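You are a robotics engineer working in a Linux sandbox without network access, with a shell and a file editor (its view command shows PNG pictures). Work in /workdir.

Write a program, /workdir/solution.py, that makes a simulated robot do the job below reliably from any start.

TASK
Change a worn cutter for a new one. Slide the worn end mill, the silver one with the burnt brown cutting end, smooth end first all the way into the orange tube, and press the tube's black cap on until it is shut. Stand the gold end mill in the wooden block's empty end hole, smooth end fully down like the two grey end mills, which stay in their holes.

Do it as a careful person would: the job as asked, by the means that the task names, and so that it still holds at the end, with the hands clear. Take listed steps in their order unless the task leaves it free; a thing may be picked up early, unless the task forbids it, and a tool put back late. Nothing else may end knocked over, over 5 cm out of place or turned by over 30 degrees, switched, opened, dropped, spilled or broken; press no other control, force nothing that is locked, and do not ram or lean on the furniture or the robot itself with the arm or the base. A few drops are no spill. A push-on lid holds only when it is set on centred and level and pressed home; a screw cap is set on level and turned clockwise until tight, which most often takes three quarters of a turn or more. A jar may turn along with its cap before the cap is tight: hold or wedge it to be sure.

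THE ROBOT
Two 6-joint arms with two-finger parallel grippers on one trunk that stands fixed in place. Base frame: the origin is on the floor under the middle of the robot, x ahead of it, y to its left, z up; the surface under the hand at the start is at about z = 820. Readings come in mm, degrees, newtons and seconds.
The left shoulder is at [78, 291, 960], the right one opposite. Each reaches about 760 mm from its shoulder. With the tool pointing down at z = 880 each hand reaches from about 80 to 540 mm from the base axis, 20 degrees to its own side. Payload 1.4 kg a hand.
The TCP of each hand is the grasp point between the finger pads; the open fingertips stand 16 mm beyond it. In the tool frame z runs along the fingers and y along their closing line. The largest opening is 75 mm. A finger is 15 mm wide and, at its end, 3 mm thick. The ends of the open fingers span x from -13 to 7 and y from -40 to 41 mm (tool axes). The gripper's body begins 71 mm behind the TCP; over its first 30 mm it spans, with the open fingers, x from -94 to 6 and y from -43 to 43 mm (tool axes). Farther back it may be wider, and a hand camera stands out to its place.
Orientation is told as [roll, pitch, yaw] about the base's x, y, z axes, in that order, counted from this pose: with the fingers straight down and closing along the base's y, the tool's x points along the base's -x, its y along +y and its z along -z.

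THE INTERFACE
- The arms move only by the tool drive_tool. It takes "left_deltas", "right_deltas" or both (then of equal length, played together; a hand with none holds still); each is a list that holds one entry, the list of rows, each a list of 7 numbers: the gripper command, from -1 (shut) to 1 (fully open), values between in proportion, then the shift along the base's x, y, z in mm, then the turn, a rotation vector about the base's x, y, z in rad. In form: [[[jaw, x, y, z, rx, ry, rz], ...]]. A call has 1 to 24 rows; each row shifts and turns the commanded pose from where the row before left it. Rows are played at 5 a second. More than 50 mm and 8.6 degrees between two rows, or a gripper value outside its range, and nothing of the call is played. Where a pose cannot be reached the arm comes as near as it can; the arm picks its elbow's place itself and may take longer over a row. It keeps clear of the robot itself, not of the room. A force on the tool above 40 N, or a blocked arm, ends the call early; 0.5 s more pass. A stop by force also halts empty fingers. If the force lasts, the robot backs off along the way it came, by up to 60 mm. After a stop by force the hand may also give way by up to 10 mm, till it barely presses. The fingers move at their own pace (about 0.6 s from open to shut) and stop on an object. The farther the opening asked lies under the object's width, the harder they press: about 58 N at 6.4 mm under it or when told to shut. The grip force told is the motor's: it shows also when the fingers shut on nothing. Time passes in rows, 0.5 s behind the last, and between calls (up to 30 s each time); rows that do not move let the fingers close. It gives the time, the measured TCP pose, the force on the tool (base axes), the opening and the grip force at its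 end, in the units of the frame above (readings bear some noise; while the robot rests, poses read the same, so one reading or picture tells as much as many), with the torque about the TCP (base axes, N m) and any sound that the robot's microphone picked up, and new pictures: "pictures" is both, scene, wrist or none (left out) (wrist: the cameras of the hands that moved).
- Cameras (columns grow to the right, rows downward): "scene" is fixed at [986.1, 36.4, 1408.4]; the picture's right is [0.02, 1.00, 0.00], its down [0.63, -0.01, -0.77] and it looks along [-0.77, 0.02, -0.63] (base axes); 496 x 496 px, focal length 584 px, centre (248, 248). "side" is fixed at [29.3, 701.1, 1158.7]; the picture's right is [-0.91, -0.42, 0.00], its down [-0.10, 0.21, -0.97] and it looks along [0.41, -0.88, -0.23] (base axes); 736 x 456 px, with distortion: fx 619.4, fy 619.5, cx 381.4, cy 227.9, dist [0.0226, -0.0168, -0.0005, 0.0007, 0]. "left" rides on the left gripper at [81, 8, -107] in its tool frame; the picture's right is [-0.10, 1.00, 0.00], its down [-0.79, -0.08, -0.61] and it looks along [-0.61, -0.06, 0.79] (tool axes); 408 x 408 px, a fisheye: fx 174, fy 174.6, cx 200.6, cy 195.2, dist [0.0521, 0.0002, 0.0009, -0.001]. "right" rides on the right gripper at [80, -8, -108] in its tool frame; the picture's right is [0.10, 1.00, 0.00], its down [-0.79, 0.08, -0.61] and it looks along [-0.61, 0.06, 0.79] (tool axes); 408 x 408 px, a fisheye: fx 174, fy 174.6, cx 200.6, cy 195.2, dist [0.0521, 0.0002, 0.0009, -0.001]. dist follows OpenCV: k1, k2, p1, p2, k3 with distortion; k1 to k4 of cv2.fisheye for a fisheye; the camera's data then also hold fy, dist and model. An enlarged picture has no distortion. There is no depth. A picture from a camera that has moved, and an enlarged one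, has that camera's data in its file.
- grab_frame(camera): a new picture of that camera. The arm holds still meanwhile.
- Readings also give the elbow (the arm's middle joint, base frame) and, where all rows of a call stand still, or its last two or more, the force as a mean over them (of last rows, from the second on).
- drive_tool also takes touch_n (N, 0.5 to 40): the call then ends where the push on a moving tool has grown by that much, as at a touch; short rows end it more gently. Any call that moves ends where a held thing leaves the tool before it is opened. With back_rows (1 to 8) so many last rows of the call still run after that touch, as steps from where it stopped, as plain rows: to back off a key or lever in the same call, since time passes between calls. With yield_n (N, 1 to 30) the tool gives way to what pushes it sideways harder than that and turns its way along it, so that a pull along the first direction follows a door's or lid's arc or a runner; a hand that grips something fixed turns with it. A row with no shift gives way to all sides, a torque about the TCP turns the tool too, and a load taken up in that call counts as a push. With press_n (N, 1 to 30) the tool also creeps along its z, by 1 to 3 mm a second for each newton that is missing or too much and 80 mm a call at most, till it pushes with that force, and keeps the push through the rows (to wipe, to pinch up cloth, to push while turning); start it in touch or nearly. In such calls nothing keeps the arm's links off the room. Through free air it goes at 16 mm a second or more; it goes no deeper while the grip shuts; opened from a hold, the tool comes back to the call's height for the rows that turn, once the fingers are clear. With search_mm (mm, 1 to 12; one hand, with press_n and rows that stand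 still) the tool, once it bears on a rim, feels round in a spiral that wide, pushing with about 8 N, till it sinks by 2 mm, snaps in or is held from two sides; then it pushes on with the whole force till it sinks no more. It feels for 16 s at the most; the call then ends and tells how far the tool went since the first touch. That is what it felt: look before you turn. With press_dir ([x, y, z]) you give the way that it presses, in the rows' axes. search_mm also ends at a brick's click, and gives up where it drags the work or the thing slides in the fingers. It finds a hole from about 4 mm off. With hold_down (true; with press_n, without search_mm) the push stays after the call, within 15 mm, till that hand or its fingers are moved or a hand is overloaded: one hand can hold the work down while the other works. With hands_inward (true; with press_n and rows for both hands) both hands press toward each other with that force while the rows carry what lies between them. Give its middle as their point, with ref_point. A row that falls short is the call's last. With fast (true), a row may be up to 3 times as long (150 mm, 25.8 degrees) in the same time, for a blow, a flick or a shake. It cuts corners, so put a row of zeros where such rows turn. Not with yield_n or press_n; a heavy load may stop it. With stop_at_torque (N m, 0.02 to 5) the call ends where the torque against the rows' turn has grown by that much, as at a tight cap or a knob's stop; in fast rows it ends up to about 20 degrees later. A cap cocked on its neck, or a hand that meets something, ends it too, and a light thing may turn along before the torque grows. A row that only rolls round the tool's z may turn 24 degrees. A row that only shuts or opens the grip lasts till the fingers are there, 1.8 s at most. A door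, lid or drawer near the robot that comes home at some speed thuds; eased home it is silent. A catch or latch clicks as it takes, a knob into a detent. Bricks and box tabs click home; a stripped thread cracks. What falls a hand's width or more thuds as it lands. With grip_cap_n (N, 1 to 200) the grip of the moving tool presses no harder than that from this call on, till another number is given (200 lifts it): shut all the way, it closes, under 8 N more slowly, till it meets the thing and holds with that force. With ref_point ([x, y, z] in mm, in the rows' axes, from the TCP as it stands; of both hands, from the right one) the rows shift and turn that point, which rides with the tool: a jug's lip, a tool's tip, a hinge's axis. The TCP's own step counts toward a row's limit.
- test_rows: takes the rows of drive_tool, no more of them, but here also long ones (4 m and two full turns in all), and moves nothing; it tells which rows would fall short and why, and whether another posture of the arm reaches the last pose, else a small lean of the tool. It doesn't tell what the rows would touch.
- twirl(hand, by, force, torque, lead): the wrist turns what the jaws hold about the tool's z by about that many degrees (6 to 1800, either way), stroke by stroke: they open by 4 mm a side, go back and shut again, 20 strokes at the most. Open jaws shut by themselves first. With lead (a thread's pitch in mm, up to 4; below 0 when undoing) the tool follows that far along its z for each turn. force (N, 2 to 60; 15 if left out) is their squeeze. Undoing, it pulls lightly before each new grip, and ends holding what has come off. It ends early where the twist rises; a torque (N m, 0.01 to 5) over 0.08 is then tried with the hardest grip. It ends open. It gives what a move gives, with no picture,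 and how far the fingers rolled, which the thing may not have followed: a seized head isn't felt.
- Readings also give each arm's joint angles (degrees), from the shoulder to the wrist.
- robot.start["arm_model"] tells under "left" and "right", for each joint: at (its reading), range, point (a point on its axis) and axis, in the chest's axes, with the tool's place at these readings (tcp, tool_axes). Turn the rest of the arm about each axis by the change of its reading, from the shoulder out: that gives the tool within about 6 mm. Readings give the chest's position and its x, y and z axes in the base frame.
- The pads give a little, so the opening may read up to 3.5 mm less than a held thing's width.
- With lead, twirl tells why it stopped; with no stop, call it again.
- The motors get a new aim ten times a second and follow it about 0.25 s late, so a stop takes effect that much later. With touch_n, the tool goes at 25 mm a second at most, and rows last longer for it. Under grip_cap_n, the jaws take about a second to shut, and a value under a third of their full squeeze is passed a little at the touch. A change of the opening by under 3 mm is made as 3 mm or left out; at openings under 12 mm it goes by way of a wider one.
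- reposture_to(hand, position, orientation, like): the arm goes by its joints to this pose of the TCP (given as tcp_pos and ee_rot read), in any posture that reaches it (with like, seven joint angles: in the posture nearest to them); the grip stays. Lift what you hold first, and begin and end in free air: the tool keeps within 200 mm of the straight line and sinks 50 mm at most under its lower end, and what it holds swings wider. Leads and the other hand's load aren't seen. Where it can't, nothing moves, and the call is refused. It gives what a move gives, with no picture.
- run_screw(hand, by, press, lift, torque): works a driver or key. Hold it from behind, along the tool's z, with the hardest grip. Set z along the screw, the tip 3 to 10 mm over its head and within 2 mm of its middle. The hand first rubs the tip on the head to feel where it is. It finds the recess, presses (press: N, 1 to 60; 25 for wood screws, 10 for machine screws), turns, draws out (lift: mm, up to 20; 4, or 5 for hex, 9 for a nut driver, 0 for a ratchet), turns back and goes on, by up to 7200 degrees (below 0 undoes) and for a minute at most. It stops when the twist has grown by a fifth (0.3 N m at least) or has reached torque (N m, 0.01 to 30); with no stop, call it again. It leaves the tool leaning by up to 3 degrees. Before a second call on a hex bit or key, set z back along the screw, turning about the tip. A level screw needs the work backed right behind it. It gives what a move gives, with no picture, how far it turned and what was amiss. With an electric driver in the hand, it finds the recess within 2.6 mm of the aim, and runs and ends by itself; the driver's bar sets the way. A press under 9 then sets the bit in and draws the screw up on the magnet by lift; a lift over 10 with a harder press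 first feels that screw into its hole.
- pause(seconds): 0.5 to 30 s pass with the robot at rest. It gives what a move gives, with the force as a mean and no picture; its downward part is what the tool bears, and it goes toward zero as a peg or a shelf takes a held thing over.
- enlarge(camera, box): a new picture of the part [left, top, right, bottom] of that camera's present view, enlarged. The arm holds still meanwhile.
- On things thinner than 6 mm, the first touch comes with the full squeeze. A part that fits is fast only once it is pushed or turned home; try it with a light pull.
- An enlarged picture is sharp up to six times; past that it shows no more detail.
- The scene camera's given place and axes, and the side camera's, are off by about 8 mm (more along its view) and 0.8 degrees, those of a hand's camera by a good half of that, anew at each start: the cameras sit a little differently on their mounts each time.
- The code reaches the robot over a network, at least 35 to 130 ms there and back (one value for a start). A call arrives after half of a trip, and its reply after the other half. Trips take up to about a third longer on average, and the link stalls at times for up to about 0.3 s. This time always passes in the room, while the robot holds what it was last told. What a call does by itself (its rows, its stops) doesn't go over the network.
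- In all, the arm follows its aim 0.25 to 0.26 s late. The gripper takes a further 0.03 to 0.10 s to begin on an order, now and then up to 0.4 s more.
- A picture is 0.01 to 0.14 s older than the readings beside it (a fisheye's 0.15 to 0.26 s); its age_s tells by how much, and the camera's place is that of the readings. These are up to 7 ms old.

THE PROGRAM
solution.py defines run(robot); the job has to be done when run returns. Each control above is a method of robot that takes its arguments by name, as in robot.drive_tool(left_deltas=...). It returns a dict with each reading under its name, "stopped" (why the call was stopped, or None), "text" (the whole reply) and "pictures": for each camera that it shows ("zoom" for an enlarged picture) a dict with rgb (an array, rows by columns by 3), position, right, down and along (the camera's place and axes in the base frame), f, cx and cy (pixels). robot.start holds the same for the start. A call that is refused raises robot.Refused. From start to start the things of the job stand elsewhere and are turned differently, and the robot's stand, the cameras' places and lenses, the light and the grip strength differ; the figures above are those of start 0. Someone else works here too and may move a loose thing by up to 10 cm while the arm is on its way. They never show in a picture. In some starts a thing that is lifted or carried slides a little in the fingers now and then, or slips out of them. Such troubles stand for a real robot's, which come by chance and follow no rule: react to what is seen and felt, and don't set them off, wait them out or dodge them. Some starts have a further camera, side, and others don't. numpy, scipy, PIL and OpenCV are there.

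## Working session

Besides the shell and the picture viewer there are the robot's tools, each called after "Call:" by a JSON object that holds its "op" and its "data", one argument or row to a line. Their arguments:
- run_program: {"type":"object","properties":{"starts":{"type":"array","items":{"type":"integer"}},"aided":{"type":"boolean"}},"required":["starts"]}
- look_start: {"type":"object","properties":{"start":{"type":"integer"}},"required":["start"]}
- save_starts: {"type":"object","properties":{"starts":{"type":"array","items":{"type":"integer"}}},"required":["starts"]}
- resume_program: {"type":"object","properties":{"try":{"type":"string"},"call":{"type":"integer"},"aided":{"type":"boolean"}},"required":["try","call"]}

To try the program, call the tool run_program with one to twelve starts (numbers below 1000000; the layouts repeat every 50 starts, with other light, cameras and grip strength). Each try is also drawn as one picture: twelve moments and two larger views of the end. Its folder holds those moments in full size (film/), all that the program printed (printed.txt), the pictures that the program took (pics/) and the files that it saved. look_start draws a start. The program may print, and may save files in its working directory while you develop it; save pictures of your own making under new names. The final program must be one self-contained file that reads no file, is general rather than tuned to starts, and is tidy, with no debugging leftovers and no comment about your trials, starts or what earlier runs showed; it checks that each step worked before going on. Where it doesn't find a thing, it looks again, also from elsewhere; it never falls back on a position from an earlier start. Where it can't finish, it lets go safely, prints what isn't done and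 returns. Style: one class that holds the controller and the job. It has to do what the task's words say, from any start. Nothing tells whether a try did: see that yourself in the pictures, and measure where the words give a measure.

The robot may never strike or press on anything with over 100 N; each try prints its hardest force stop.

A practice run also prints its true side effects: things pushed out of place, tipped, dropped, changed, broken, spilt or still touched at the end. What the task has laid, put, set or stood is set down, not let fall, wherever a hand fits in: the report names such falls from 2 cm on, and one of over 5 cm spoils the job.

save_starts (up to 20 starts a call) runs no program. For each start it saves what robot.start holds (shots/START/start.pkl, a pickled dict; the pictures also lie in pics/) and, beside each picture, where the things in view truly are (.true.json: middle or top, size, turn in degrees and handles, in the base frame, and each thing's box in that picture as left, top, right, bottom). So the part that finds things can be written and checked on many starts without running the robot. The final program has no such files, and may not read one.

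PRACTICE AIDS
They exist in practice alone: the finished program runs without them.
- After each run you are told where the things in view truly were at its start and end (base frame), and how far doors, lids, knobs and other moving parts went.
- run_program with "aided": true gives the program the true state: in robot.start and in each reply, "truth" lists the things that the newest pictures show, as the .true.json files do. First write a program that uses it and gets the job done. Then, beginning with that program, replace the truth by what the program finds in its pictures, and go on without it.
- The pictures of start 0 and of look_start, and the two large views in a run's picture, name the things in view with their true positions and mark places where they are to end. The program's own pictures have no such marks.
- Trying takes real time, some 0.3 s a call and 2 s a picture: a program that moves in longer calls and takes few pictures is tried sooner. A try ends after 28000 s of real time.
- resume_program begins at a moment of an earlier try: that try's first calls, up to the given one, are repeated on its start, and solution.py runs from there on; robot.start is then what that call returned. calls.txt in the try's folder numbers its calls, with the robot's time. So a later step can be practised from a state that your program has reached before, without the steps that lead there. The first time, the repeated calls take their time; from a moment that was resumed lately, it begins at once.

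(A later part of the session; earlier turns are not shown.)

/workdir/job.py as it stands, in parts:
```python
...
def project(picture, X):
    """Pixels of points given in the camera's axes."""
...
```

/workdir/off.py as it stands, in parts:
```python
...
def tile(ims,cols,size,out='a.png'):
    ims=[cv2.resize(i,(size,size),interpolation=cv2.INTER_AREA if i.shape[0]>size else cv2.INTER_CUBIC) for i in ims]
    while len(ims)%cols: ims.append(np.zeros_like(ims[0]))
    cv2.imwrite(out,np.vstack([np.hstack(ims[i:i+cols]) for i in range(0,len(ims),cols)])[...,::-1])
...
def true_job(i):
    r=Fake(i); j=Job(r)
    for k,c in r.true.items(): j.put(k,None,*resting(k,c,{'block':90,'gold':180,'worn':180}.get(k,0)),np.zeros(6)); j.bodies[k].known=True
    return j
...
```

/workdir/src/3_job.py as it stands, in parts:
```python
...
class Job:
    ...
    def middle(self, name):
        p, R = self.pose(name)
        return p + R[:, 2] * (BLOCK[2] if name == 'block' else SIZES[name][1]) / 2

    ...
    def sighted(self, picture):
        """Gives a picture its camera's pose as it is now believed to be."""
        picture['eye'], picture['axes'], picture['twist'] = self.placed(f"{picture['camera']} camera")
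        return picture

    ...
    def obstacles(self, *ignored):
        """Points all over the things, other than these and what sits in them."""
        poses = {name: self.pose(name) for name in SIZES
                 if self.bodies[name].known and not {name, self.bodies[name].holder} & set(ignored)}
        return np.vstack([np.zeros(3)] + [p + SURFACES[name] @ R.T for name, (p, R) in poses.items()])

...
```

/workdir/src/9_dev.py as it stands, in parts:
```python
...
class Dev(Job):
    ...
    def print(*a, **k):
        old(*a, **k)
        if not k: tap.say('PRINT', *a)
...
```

Call:
{"op": "run_program", "data": {
  "starts": [30,31,32,33,34,35,36,37,38,39],
  "aided": false
}}

```text
start 30: the program ran to its end; ended at 643 s after 339 calls; force stops 0; side effects: none; picture: runs/038_start30/film.png
truly, at the start (base frame, mm): worn 12 mm end mill middle [444.0, 100.0, 826.0], turned -90.0 degrees; tube top [565.0, -16.0, 824.0], turned 2.0 degrees; end mill tube middle [565.0, -16.0, 866.0], turned 2.0 degrees; 12 mm end mill middle [559.0, 150.0, 826.0], turned -90.0 degrees; fourth block hole top [720.0, 63.0, 828.0], turned -90.0 degrees; tube cap middle [460.0, 10.0, 829.0], turned -90.0 degrees; tool holder middle [462.0, 503.0, 1087.0], turned -90.0 degrees; tool holder middle [549.0, 511.0, 1082.0], turned -90.0 degrees
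truly, at the end (base frame, mm): worn 12 mm end mill middle [563.0, -17.0, 865.0], turned -81.0 degrees; tube top [563.0, -17.0, 824.0], turned 2.0 degrees; end mill tube middle [563.0, -17.0, 866.0], turned 2.0 degrees; 12 mm end mill middle [722.0, 63.0, 869.0], turned 67.0 degrees; fourth block hole top [720.0, 63.0, 828.0], turned -90.0 degrees
truly, parts that move: bench scale tare button slides from 0 (shut) to 2 (open) mm: -0 at the start, -0 to -0 on the way, -0 at the end
Done.

start 31: the program ran to its end; ended at 1167 s after 435 calls; force stops 0; side effects: worn mill on the floor; picture: runs/038_start31/film.png
truly, at the start (base frame, mm): worn 12 mm end mill middle [344.0, 50.0, 826.0], turned -90.0 degrees; tube top [439.0, -96.0, 824.0], turned 13.0 degrees; end mill tube middle [439.0, -96.0, 866.0], turned 13.0 degrees; 12 mm end mill middle [458.0, 100.0, 826.0], turned -90.0 degrees; fourth block hole top [620.0, 13.0, 828.0], turned -90.0 degrees; tube cap middle [360.0, -40.0, 829.0], turned -90.0 degrees; tool holder middle [362.0, 453.0, 1087.0], turned -90.0 degrees; 12 mm end mill middle [620.0, 127.0, 869.0], turned -90.0 degrees; tool holder middle [449.0, 461.0, 1082.0], turned -90.0 degrees; collet nut middle [620.0, 270.0, 927.0], turned -90.0 degrees; 12 mm end mill middle [620.0, 51.0, 869.0], turned -50.0 degrees; end mill block middle [620.0, 70.0, 838.0], turned -90.0 degrees; collet chuck middle [620.0, 270.0, 882.0], turned -90.0 degrees; tool holder middle [554.0, 467.0, 1090.0], turned -90.0 degrees; collet middle [626.0, -190.0, 844.0], turned -90.0 degrees; collet middle [626.0, -242.0, 844.0], turned -90.0 degrees
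truly, at the end (base frame, mm): worn 12 mm end mill middle [345.0, 126.0, 6.0], turned -126.0 degrees; tube top [439.0, -96.0, 824.0], turned 13.0 degrees; end mill tube middle [439.0, -96.0, 866.0], turned 13.0 degrees; 12 mm end mill middle [458.0, 100.0, 826.0], turned -90.0 degrees; fourth block hole top [620.0, 13.0, 828.0], turned -90.0 degrees; tool holder middle [362.0, 453.0, 1087.0], turned -90.0 degrees; tool holder middle [449.0, 461.0, 1082.0], turned -90.0 degrees; tool holder middle [554.0, 467.0, 1090.0], turned -90.0 degrees; tube cap middle [360.0, -40.0, 829.0], turned -90.0 degrees
truly, parts that move: bench scale tare button slides from 0 (shut) to 2 (open) mm: -0 at the start, -0 to -0 on the way, -0 at the end; measure button slides from 0 (shut) to 4 (open) mm: -0 at the start, -0 to -0 on the way, -0 at the end; runout button slides from 0 (shut) to 4 (open) mm: -0 at the start, -0 to -0 on the way, -0 at the end
Setback: the fingers have lost the worn.
Setback: the fingers have lost the worn.
Setback: not found on the bench: worn.
Setback: not found on the bench: worn.
Setback: not found on the bench: worn.
Setback: not found on the bench: worn.
Setback: not found on the bench: worn.
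Setback: not found on the bench: worn.
Not done: stowing the worn end mill in the tube; shutting the tube; standing the gold end mill in the block.

start 32: the program ran to its end; ended at 513 s after 290 calls; force stops 0; side effects: none; picture: runs/038_start32/film.png
truly, at the start (base frame, mm): worn 12 mm end mill middle [393.0, 0.0, 826.0], turned -90.0 degrees; tube top [363.0, -160.0, 824.0], turned -108.0 degrees; end mill tube middle [363.0, -160.0, 866.0], turned -108.0 degrees; 12 mm end mill middle [509.0, 50.0, 826.0], turned -90.0 degrees; fourth block hole top [670.0, -37.0, 828.0], turned -90.0 degrees; tube cap middle [410.0, -90.0, 829.0], turned -90.0 degrees; tool holder middle [412.0, 403.0, 1087.0], turned -90.0 degrees; tool holder middle [499.0, 411.0, 1082.0], turned -90.0 degrees; collet middle [676.0, -240.0, 844.0], turned -90.0 degrees; 12 mm end mill middle [670.0, 77.0, 869.0], turned -90.0 degrees; collet nut middle [670.0, 220.0, 927.0], turned -90.0 degrees; collet middle [676.0, -292.0, 844.0], turned -90.0 degrees; 12 mm end mill middle [670.0, 1.0, 869.0], turned -50.0 degrees; end mill block middle [670.0, 20.0, 838.0], turned -90.0 degrees
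truly, at the end (base frame, mm): worn 12 mm end mill middle [359.0, -160.0, 865.0], turned 48.0 degrees; tube top [359.0, -162.0, 824.0], turned -107.0 degrees; end mill tube middle [359.0, -162.0, 866.0], turned -107.0 degrees; 12 mm end mill middle [670.0, -36.0, 869.0], turned -171.0 degrees; fourth block hole top [670.0, -37.0, 828.0], turned -90.0 degrees; tool holder middle [412.0, 403.0, 1087.0], turned -90.0 degrees; tube cap middle [359.0, -162.0, 906.0], turned -20.0 degrees; tool holder middle [499.0, 411.0, 1082.0], turned -90.0 degrees; tool holder middle [604.0, 417.0, 1090.0], turned -90.0 degrees
truly, parts that move: bench scale tare button slides from 0 (shut) to 2 (open) mm: -0 at the start, -0 to -0 on the way, -0 at the end; measure button slides from 0 (shut) to 4 (open) mm: -0 at the start, -0 to -0 on the way, -0 at the end
Done.

start 33: the program ran to its end; ended at 568 s after 311 calls; force stops 0; side effects: none; picture: runs/038_start33/film.png
truly, at the start (base frame, mm): worn 12 mm end mill middle [394.0, 100.0, 826.0], turned -90.0 degrees; tube top [474.0, -15.0, 824.0], turned -146.0 degrees; end mill tube middle [474.0, -15.0, 866.0], turned -146.0 degrees; 12 mm end mill middle [509.0, 150.0, 826.0], turned -90.0 degrees; fourth block hole top [670.0, 63.0, 828.0], turned -90.0 degrees; tube cap middle [410.0, 10.0, 829.0], turned -90.0 degrees; tool holder middle [412.0, 503.0, 1087.0], turned -90.0 degrees; tool holder middle [499.0, 511.0, 1082.0], turned -90.0 degrees; 12 mm end mill middle [670.0, 177.0, 869.0], turned -90.0 degrees; collet nut middle [670.0, 320.0, 927.0], turned -90.0 degrees; 12 mm end mill middle [670.0, 101.0, 869.0], turned -50.0 degrees; collet chuck middle [670.0, 320.0, 882.0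], turned -90.0 degrees; end mill block middle [670.0, 120.0, 838.0], turned -90.0 degrees
truly, at the end (base frame, mm): worn 12 mm end mill middle [471.0, -14.0, 865.0], turned 66.0 degrees; tube top [473.0, -14.0, 824.0], turned -146.0 degrees; end mill tube middle [473.0, -14.0, 866.0], turned -146.0 degrees; 12 mm end mill middle [669.0, 64.0, 869.0], turned 126.0 degrees; fourth block hole top [670.0, 63.0, 828.0], turned -90.0 degrees; tool holder middle [412.0, 503.0, 1087.0], turned -90.0 degrees; tool holder middle [499.0, 511.0, 1082.0], turned -90.0 degrees; tool holder middle [604.0, 517.0, 1090.0], turned -90.0 degrees
truly, parts that move: bench scale tare button slides from 0 (shut) to 2 (open) mm: -0 at the start, -0 to -0 on the way, -0 at the end; measure button slides from 0 (shut) to 4 (open) mm: -0 at the start, -0 to -0 on the way, -0 at the end; main switch turns from 0 (shut) to 90 (open) degrees: 90 at the start, 90 to 90 on the way, 90 at the end; clamp switch turns from 0 (shut) to 90 (open) degrees: 0 at the start, 0 to 0 on the way, 0 at the end
Done.

start 34: the program ran to its end; ended at 423 s after 251 calls; force stops 0; side effects: none; picture: runs/038_start34/film.png
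truly, at the start (base frame, mm): worn 12 mm end mill middle [344.0, 50.0, 826.0], turned -90.0 degrees; tube top [445.0, 38.0, 824.0], turned 48.0 degrees; end mill tube middle [445.0, 38.0, 866.0], turned 48.0 degrees; 12 mm end mill middle [459.0, 100.0, 826.0], turned -90.0 degrees; fourth block hole top [620.0, 13.0, 828.0], turned -90.0 degrees; tube cap middle [360.0, -40.0, 829.0], turned -90.0 degrees; tool holder middle [362.0, 453.0, 1087.0], turned -90.0 degrees; 12 mm end mill middle [620.0, 51.0, 869.0], turned -50.0 degrees; 12 mm end mill middle [620.0, 127.0, 869.0], turned -90.0 degrees; tool holder middle [449.0, 461.0, 1082.0], turned -90.0 degrees; collet middle [626.0, -190.0, 844.0], turned -90.0 degrees; end mill block middle [620.0, 70.0, 838.0], turned -90.0 degrees; collet nut middle [620.0, 270.0, 927.0], turned -90.0 degrees; collet middle [626.0, -242.0, 844.0], turned -90.0 degrees; collet chuck middle [620.0, 270.0, 882.0], turned -90.0 degrees
truly, at the end (base frame, mm): worn 12 mm end mill middle [443.0, 37.0, 865.0], turned 146.0 degrees; tube top [443.0, 39.0, 824.0], turned 49.0 degrees; end mill tube middle [443.0, 39.0, 866.0], turned 49.0 degrees; 12 mm end mill middle [619.0, 14.0, 869.0], turned 134.0 degrees; fourth block hole top [620.0, 13.0, 828.0], turned -90.0 degrees; tool holder middle [362.0, 453.0, 1087.0], turned -90.0 degrees; tool holder middle [449.0, 461.0, 1082.0], turned -90.0 degrees; tool holder middle [554.0, 467.0, 1090.0], turned -90.0 degrees
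truly, parts that move: bench scale tare button slides from 0 (shut) to 2 (open) mm: -0 at the start, -0 to -0 on the way, -0 at the end; measure button slides from 0 (shut) to 4 (open) mm: -0 at the start, -0 to -0 on the way, -0 at the end; main switch turns from 0 (shut) to 90 (open) degrees: 90 at the start, 90 to 90 on the way, 90 at the end
Done.

start 35: the program ran to its end; ended at 439 s after 257 calls; force stops 0; side effects: none; picture: runs/038_start35/film.png
truly, at the start (base frame, mm): worn 12 mm end mill middle [344.0, 100.0, 826.0], turned -90.0 degrees; tube top [437.0, -112.0, 824.0], turned 26.0 degrees; end mill tube middle [437.0, -112.0, 866.0], turned 26.0 degrees; 12 mm end mill middle [459.0, 150.0, 826.0], turned -90.0 degrees; fourth block hole top [620.0, 63.0, 828.0], turned -90.0 degrees; tube cap middle [360.0, 10.0, 829.0], turned -90.0 degrees; 12 mm end mill middle [620.0, 101.0, 869.0], turned -50.0 degrees; 12 mm end mill middle [620.0, 177.0, 869.0], turned -90.0 degrees; end mill block middle [620.0, 120.0, 838.0], turned -90.0 degrees; collet middle [626.0, -140.0, 844.0], turned -90.0 degrees; collet middle [626.0, -192.0, 844.0], turned -90.0 degrees; collet middle [626.0, -244.0, 844.0], turned -90.0 degrees; collet nut middle [620.0, 320.0, 927.0], turned -90.0 degrees
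truly, at the end (base frame, mm): worn 12 mm end mill middle [434.0, -112.0, 865.0], turned 130.0 degrees; tube top [435.0, -112.0, 824.0], turned 27.0 degrees; end mill tube middle [435.0, -112.0, 866.0], turned 27.0 degrees; 12 mm end mill middle [619.0, 63.0, 869.0], turned 157.0 degrees; fourth block hole top [620.0, 63.0, 828.0], turned -90.0 degrees; tool holder middle [554.0, 517.0, 1090.0], turned -90.0 degrees; tube cap middle [435.0, -112.0, 906.0], turned -105.0 degrees
truly, parts that move: bench scale tare button slides from 0 (shut) to 2 (open) mm: -0 at the start, -0 to -0 on the way, -0 at the end; measure button slides from 0 (shut) to 4 (open) mm: -0 at the start, -0 to -0 on the way, -0 at the end; runout button slides from 0 (shut) to 4 (open) mm: -0 at the start, -0 to -0 on the way, -0 at the end; cool button slides from 0 (shut) to 4 (open) mm: -0 at the start, -0 to -0 on the way, -0 at the end; main switch turns from 0 (shut) to 90 (open) degrees: 90 at the start, 90 to 90 on the way, 90 at the end
Done.

start 36: the program ran to its end; ended at 448 s after 262 calls; force stops 0; side effects: none; picture: runs/038_start36/film.png
truly, at the start (base frame, mm): worn 12 mm end mill middle [394.0, 50.0, 826.0], turned -90.0 degrees; tube top [506.0, -19.0, 824.0], turned -144.0 degrees; end mill tube middle [506.0, -19.0, 866.0], turned -144.0 degrees; 12 mm end mill middle [509.0, 100.0, 826.0], turned -90.0 degrees; fourth block hole top [670.0, 13.0, 828.0], turned -90.0 degrees; tube cap middle [410.0, -40.0, 829.0], turned -90.0 degrees; tool holder middle [412.0, 453.0, 1087.0], turned -90.0 degrees; tool holder middle [499.0, 461.0, 1082.0], turned -90.0 degrees; collet nut middle [670.0, 270.0, 927.0], turned -90.0 degrees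; 12 mm end mill middle [670.0, 127.0, 869.0], turned -90.0 degrees; collet chuck middle [670.0, 270.0, 882.0], turned -90.0 degrees; 12 mm end mill middle [670.0, 51.0, 869.0], turned -50.0 degrees; end mill block middle [670.0, 70.0, 838.0], turned -90.0 degrees; tool holder middle [604.0, 467.0, 1090.0], turned -90.0 degrees
truly, at the end (base frame, mm): worn 12 mm end mill middle [502.0, -21.0, 865.0], turned 70.0 degrees; tube top [503.0, -21.0, 824.0], turned -144.0 degrees; end mill tube middle [503.0, -21.0, 866.0], turned -144.0 degrees; 12 mm end mill middle [670.0, 14.0, 869.0], turned 160.0 degrees; fourth block hole top [670.0, 13.0, 828.0], turned -90.0 degrees; tube cap middle [503.0, -21.0, 906.0], turned -109.0 degrees; tool holder middle [412.0, 453.0, 1087.0], turned -90.0 degrees; 12 mm end mill middle [670.0, 127.0, 869.0], turned -90.0 degrees; 12 mm end mill middle [670.0, 51.0, 869.0], turned -50.0 degrees; tool holder middle [499.0, 461.0, 1082.0], turned -90.0 degrees; collet nut middle [670.0, 270.0, 927.0], turned -90.0 degrees; end mill block middle [670.0, 70.0, 838.0], turned -90.0 degrees; collet chuck middle [670.0, 270.0, 882.0], turned -90.0 degrees; tool holder middle [604.0, 467.0, 1090.0], turned -90.0 degrees
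truly, parts that move: bench scale tare button slides from 0 (shut) to 2 (open) mm: -0 at the start, -0 to -0 on the way, -0 at the end
Done.

start 37: the program ran to its end; ended at 525 s after 306 calls; force stops 0; side effects: none; picture: runs/038_start37/film.png
truly, at the start (base frame, mm): worn 12 mm end mill middle [394.0, 50.0, 826.0], turned -90.0 degrees; tube top [486.0, -65.0, 824.0], turned 148.0 degrees; end mill tube middle [486.0, -65.0, 866.0], turned 148.0 degrees; 12 mm end mill middle [509.0, 100.0, 826.0], turned -90.0 degrees; fourth block hole top [670.0, 13.0, 828.0], turned -90.0 degrees; tool holder middle [412.0, 453.0, 1087.0], turned -90.0 degrees; tool holder middle [499.0, 461.0, 1082.0], turned -90.0 degrees; tube cap middle [410.0, -40.0, 829.0], turned -90.0 degrees; tool holder middle [604.0, 467.0, 1090.0], turned -90.0 degrees; collet middle [676.0, -190.0, 844.0], turned -90.0 degrees; collet middle [676.0, -242.0, 844.0], turned -90.0 degrees; collet middle [676.0, -294.0, 844.0], turned -90.0 degrees
truly, at the end (base frame, mm): worn 12 mm end mill middle [483.0, -65.0, 865.0], turned 63.0 degrees; tube top [485.0, -65.0, 824.0], turned 148.0 degrees; end mill tube middle [485.0, -65.0, 866.0], turned 148.0 degrees; 12 mm end mill middle [669.0, 14.0, 869.0], turned 123.0 degrees; fourth block hole top [670.0, 13.0, 828.0], turned -90.0 degrees; tool holder middle [412.0, 453.0, 1087.0], turned -90.0 degrees; tool holder middle [499.0, 461.0, 1082.0], turned -90.0 degrees; tool holder middle [604.0, 467.0, 1090.0], turned -90.0 degrees
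truly, parts that move: bench scale tare button slides from 0 (shut) to 2 (open) mm: -0 at the start, -0 to -0 on the way, -0 at the end; measure button slides from 0 (shut) to 4 (open) mm: -0 at the start, -0 to -0 on the way, -0 at the end; main switch turns from 0 (shut) to 90 (open) degrees: 90 at the start, 90 to 90 on the way, 90 at the end
Done.

start 38: the program ran to its end; ended at 465 s after 274 calls; force stops 0; side effects: none; picture: runs/038_start38/film.png
truly, at the start (base frame, mm): worn 12 mm end mill middle [394.0, 50.0, 826.0], turned -90.0 degrees; tube top [504.0, -63.0, 824.0], turned -20.0 degrees; end mill tube middle [504.0, -63.0, 866.0], turned -20.0 degrees; 12 mm end mill middle [509.0, 100.0, 826.0], turned -90.0 degrees; fourth block hole top [670.0, 13.0, 828.0], turned -90.0 degrees; tool holder middle [412.0, 453.0, 1087.0], turned -90.0 degrees; tool holder middle [499.0, 461.0, 1082.0], turned -90.0 degrees; tube cap middle [410.0, -40.0, 829.0], turned -90.0 degrees; tool holder middle [604.0, 467.0, 1090.0], turned -90.0 degrees; collet middle [676.0, -190.0, 844.0], turned -90.0 degrees; collet middle [676.0, -242.0, 844.0], turned -90.0 degrees; collet middle [676.0, -294.0, 844.0], turned -90.0 degrees
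truly, at the end (base frame, mm): worn 12 mm end mill middle [503.0, -63.0, 865.0], turned 66.0 degrees; tube top [504.0, -63.0, 824.0], turned -20.0 degrees; end mill tube middle [504.0, -63.0, 866.0], turned -20.0 degrees; 12 mm end mill middle [671.0, 13.0, 869.0], turned 165.0 degrees; fourth block hole top [670.0, 13.0, 828.0], turned -90.0 degrees; tool holder middle [412.0, 453.0, 1087.0], turned -90.0 degrees; tool holder middle [499.0, 461.0, 1082.0], turned -90.0 degrees
truly, parts that move: bench scale tare button slides from 0 (shut) to 2 (open) mm: -0 at the start, -0 to -0 on the way, -0 at the end; measure button slides from 0 (shut) to 4 (open) mm: -0 at the start, -0 to -0 on the way, -0 at the end; runout button slides from 0 (shut) to 4 (open) mm: -0 at the start, -0 to -0 on the way, -0 at the end
Done.

start 39: the program ran to its end; ended at 536 s after 305 calls; force stops 0; side effects: none; picture: runs/038_start39/film.png
truly, at the start (base frame, mm): worn 12 mm end mill middle [344.0, 50.0, 826.0], turned -90.0 degrees; tube top [335.0, -96.0, 824.0], turned 92.0 degrees; end mill tube middle [335.0, -96.0, 866.0], turned 92.0 degrees; 12 mm end mill middle [458.0, 100.0, 826.0], turned -90.0 degrees; fourth block hole top [620.0, 13.0, 828.0], turned -90.0 degrees; tube cap middle [360.0, -40.0, 829.0], turned -90.0 degrees; tool holder middle [362.0, 453.0, 1087.0], turned -90.0 degrees; 12 mm end mill middle [620.0, 127.0, 869.0], turned -90.0 degrees; tool holder middle [449.0, 461.0, 1082.0], turned -90.0 degrees; 12 mm end mill middle [620.0, 51.0, 869.0], turned -50.0 degrees; collet nut middle [620.0, 270.0, 927.0], turned -90.0 degrees; end mill block middle [620.0, 70.0, 838.0], turned -90.0 degrees; collet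 middle [626.0, -190.0, 844.0], turned -90.0 degrees; collet chuck middle [620.0, 270.0, 882.0], turned -90.0 degrees; collet middle [626.0, -242.0, 844.0], turned -90.0 degrees
truly, at the end (base frame, mm): worn 12 mm end mill middle [333.0, -96.0, 865.0], turned 140.0 degrees; tube top [334.0, -95.0, 824.0], turned 94.0 degrees; end mill tube middle [334.0, -95.0, 866.0], turned 94.0 degrees; 12 mm end mill middle [621.0, 12.0, 869.0], turned 154.0 degrees; fourth block hole top [620.0, 13.0, 828.0], turned -90.0 degrees; tube cap middle [334.0, -95.0, 906.0], turned -69.0 degrees
truly, parts that move: bench scale tare button slides from 0 (shut) to 2 (open) mm: -0 at the start, -0 to -0 on the way, -0 at the end
Done.
```

View /workdir/runs/038_start31/film.png

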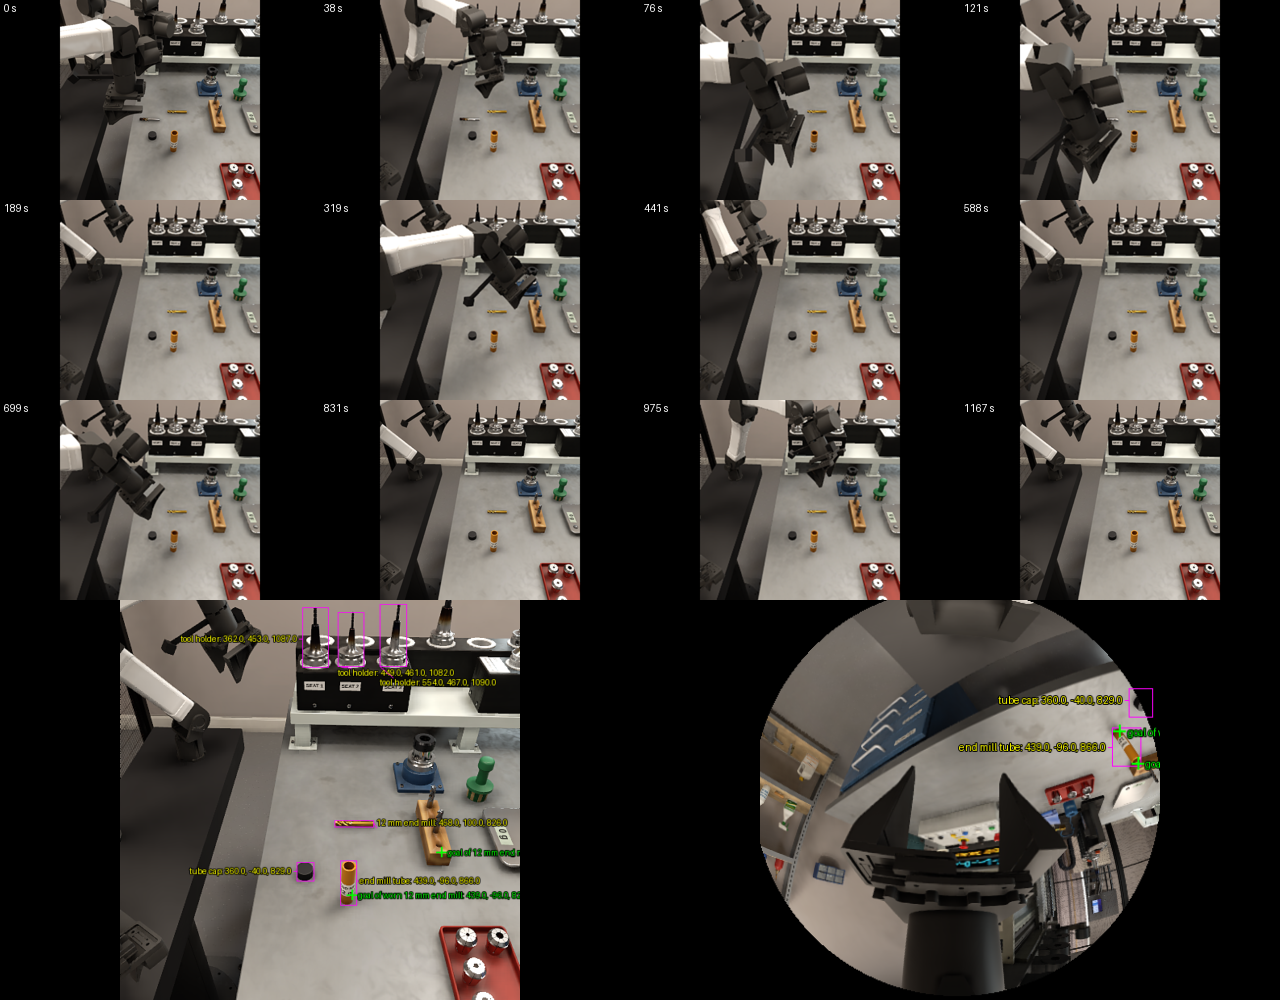

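```bash
cd /workdir && sed -n 30,100p runs/038_start31/calls.txt | awk '{printf "%s:%s:%s ", $1,$2,substr($4,1,5)}'; echo; ls runs/038_start31/pics | grep png | head -60 | tr '\n' ' '; ls runs/038_start31/film
```

```text
30:56.3:enlar 31:56.5:grab_ 32:59.9:drive 33:60.0:grab_ 34:63.6:drive 35:63.7:grab_ 36:69.3:drive 37:70.1:repos 38:75.6:drive 39:81.0:drive 40:82.8:drive 41:83.0:grab_ 42:83.7:grab_ 43:86.2:drive 44:89.5:drive 45:89.6:enlar 46:91.9:drive 47:92.0:enlar 48:94.3:drive 49:96.2:drive 50:98.1:drive 51:99.6:drive 52:101.0:drive 53:106.5:drive 54:111.9:drive 55:113.5:drive 56:114.4:repos 57:114.5:grab_ 58:115.8:enlar 59:121.5:drive 60:126.9:drive 61:129.5:drive 62:129.7:grab_ 63:130.3:grab_ 64:132.7:drive 65:135.9:drive 66:136.0:enlar 67:138.3:drive 68:138.6:enlar 69:140.9:drive 70:142.7:drive 71:144.9:drive 72:146.6:drive 73:152.0:drive 74:157.4:drive 75:159.6:drive 76:160.5:repos 77:160.7:grab_ 78:166.4:drive 79:166.6:grab_ 80:168.9:enlar 81:173.6:drive 82:174.4:repos 83:179.9:drive 84:181.4:drive 85:181.5:grab_ 86:189.3:drive 87:190.7:drive 88:191.5:repos 89:196.4:drive 90:196.5:grab_ 91:203.9:drive 92:204.8:repos 93:210.2:drive 94:211.8:drive 95:212.0:grab_ 96:219.4:drive 97:221.2:drive 98:222.1:repos 99:227.5:drive 100:228.6:drive 
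000_left.png 000_right.png 000_scene.png 000_side.png 001_scene.png 002_left.png 003_right.png 012_scene.png 013_zoom.png 014_zoom.png 015_zoom.png 016_zoom.png 017_zoom.png 023_zoom.png 024_scene.png 026_left.png 029_left.png 037_zoom.png 038_scene.png 040_right.png 043_right.png 052_scene.png 053_right.png 057_zoom.png 059_zoom.png 072_scene.png 073_zoom.png 079_scene.png 080_right.png 083_zoom.png 086_zoom.png 097_scene.png 099_right.png 100_zoom.png 106_left.png 112_right.png 118_left.png 125_right.png 132_left.png 138_right.png 139_zoom.png 144_left.png 149_right.png 150_zoom.png 156_left.png 162_right.png 165_scene.png 167_right.png 168_zoom.png 174_left.png 179_right.png 185_left.png 192_right.png 198_left.png 204_right.png 205_zoom.png 209_left.png 210_zoom.png 216_right.png 217_zoom.png 00_0s.png
01_38s.png
02_76s.png
03_121s.png
04_189s.png
05_319s.png
06_441s.png
07_588s.png
08_699s.png
09_831s.png
10_975s.png
11_1167s.png
```

```bash
cd /workdir && python - <<'E'
from off import *
ims=[cv2.imread(f'runs/038_start31/pics/{n}.png')[...,::-1] for n in '012_scene 057_zoom 059_zoom 072_scene 073_zoom 080_right 083_zoom 086_zoom'.split()]
tile(ims,4,400)
E
cat runs/038_start31/pics/072_scene.json | tr -d ' \n' | cut -c1-400
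```

```text
{"position":[399.2,-580.0,1455.4],"right":[0.9993,0.0374,0.0],"down":[0.0241,-0.6435,-0.7651],"along":[-0.0286,0.7645,-0.6439],"f":528.2,"cx":248.0,"cy":248.0,"age_s":0.048}
```

View /workdir/a.png

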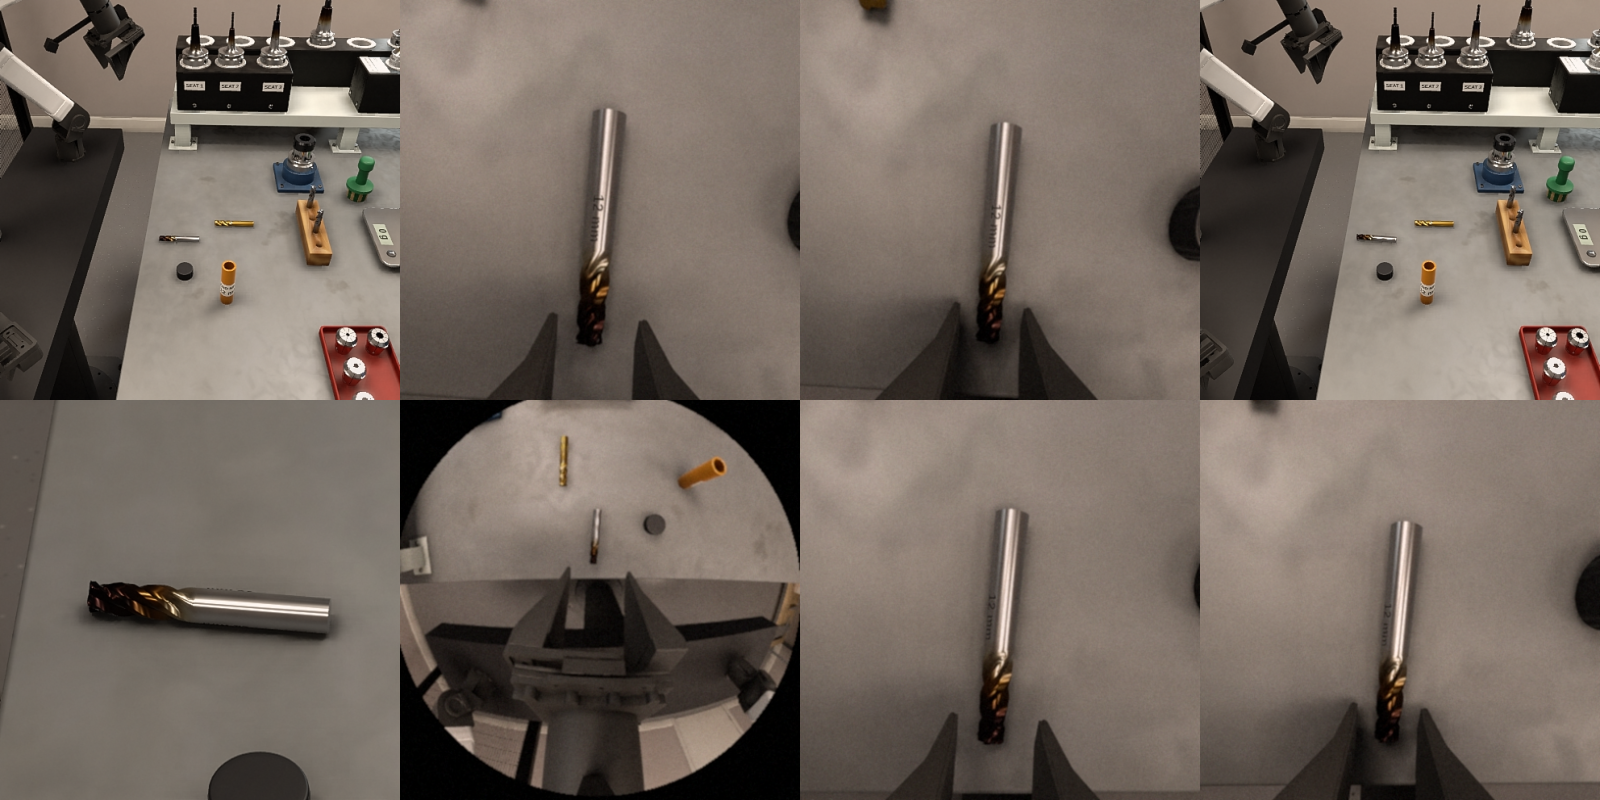

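```bash
cd /workdir && python - <<'E'
from off import *
ims=[]
for i in (0,7,2,5,16,22):
    j=true_job(i); pic=j.sighted(dict(j.lenses['scene'],camera='scene')); im=cv2.resize(pic['rgb'],None,fx=2,fy=2)
    front=j.obstacles()[1:,0].min(); print(i,'block',j.middle('block')[0],'front',front)
    for x,c in((front,(0,255,0)),(front-22,(255,0,0)),(355,(0,0,255))):
        P=np.array([[x,y,820] for y in range(-300,301,20)])
        for a in project(pic,(P-pic['eye'])@pic['axes']): cv2.circle(im,tuple((a*2).astype(int)),3,c,-1)
    ims.append(im)
tile(ims,3,500)
E
```

```text
0 block 620.0 front 302.5
7 block 670.0 front 352.5
2 block 720.0 front 402.5
5 block 720.0 front 402.5
16 block 620.0 front 302.5
22 block 720.0 front 402.5
```

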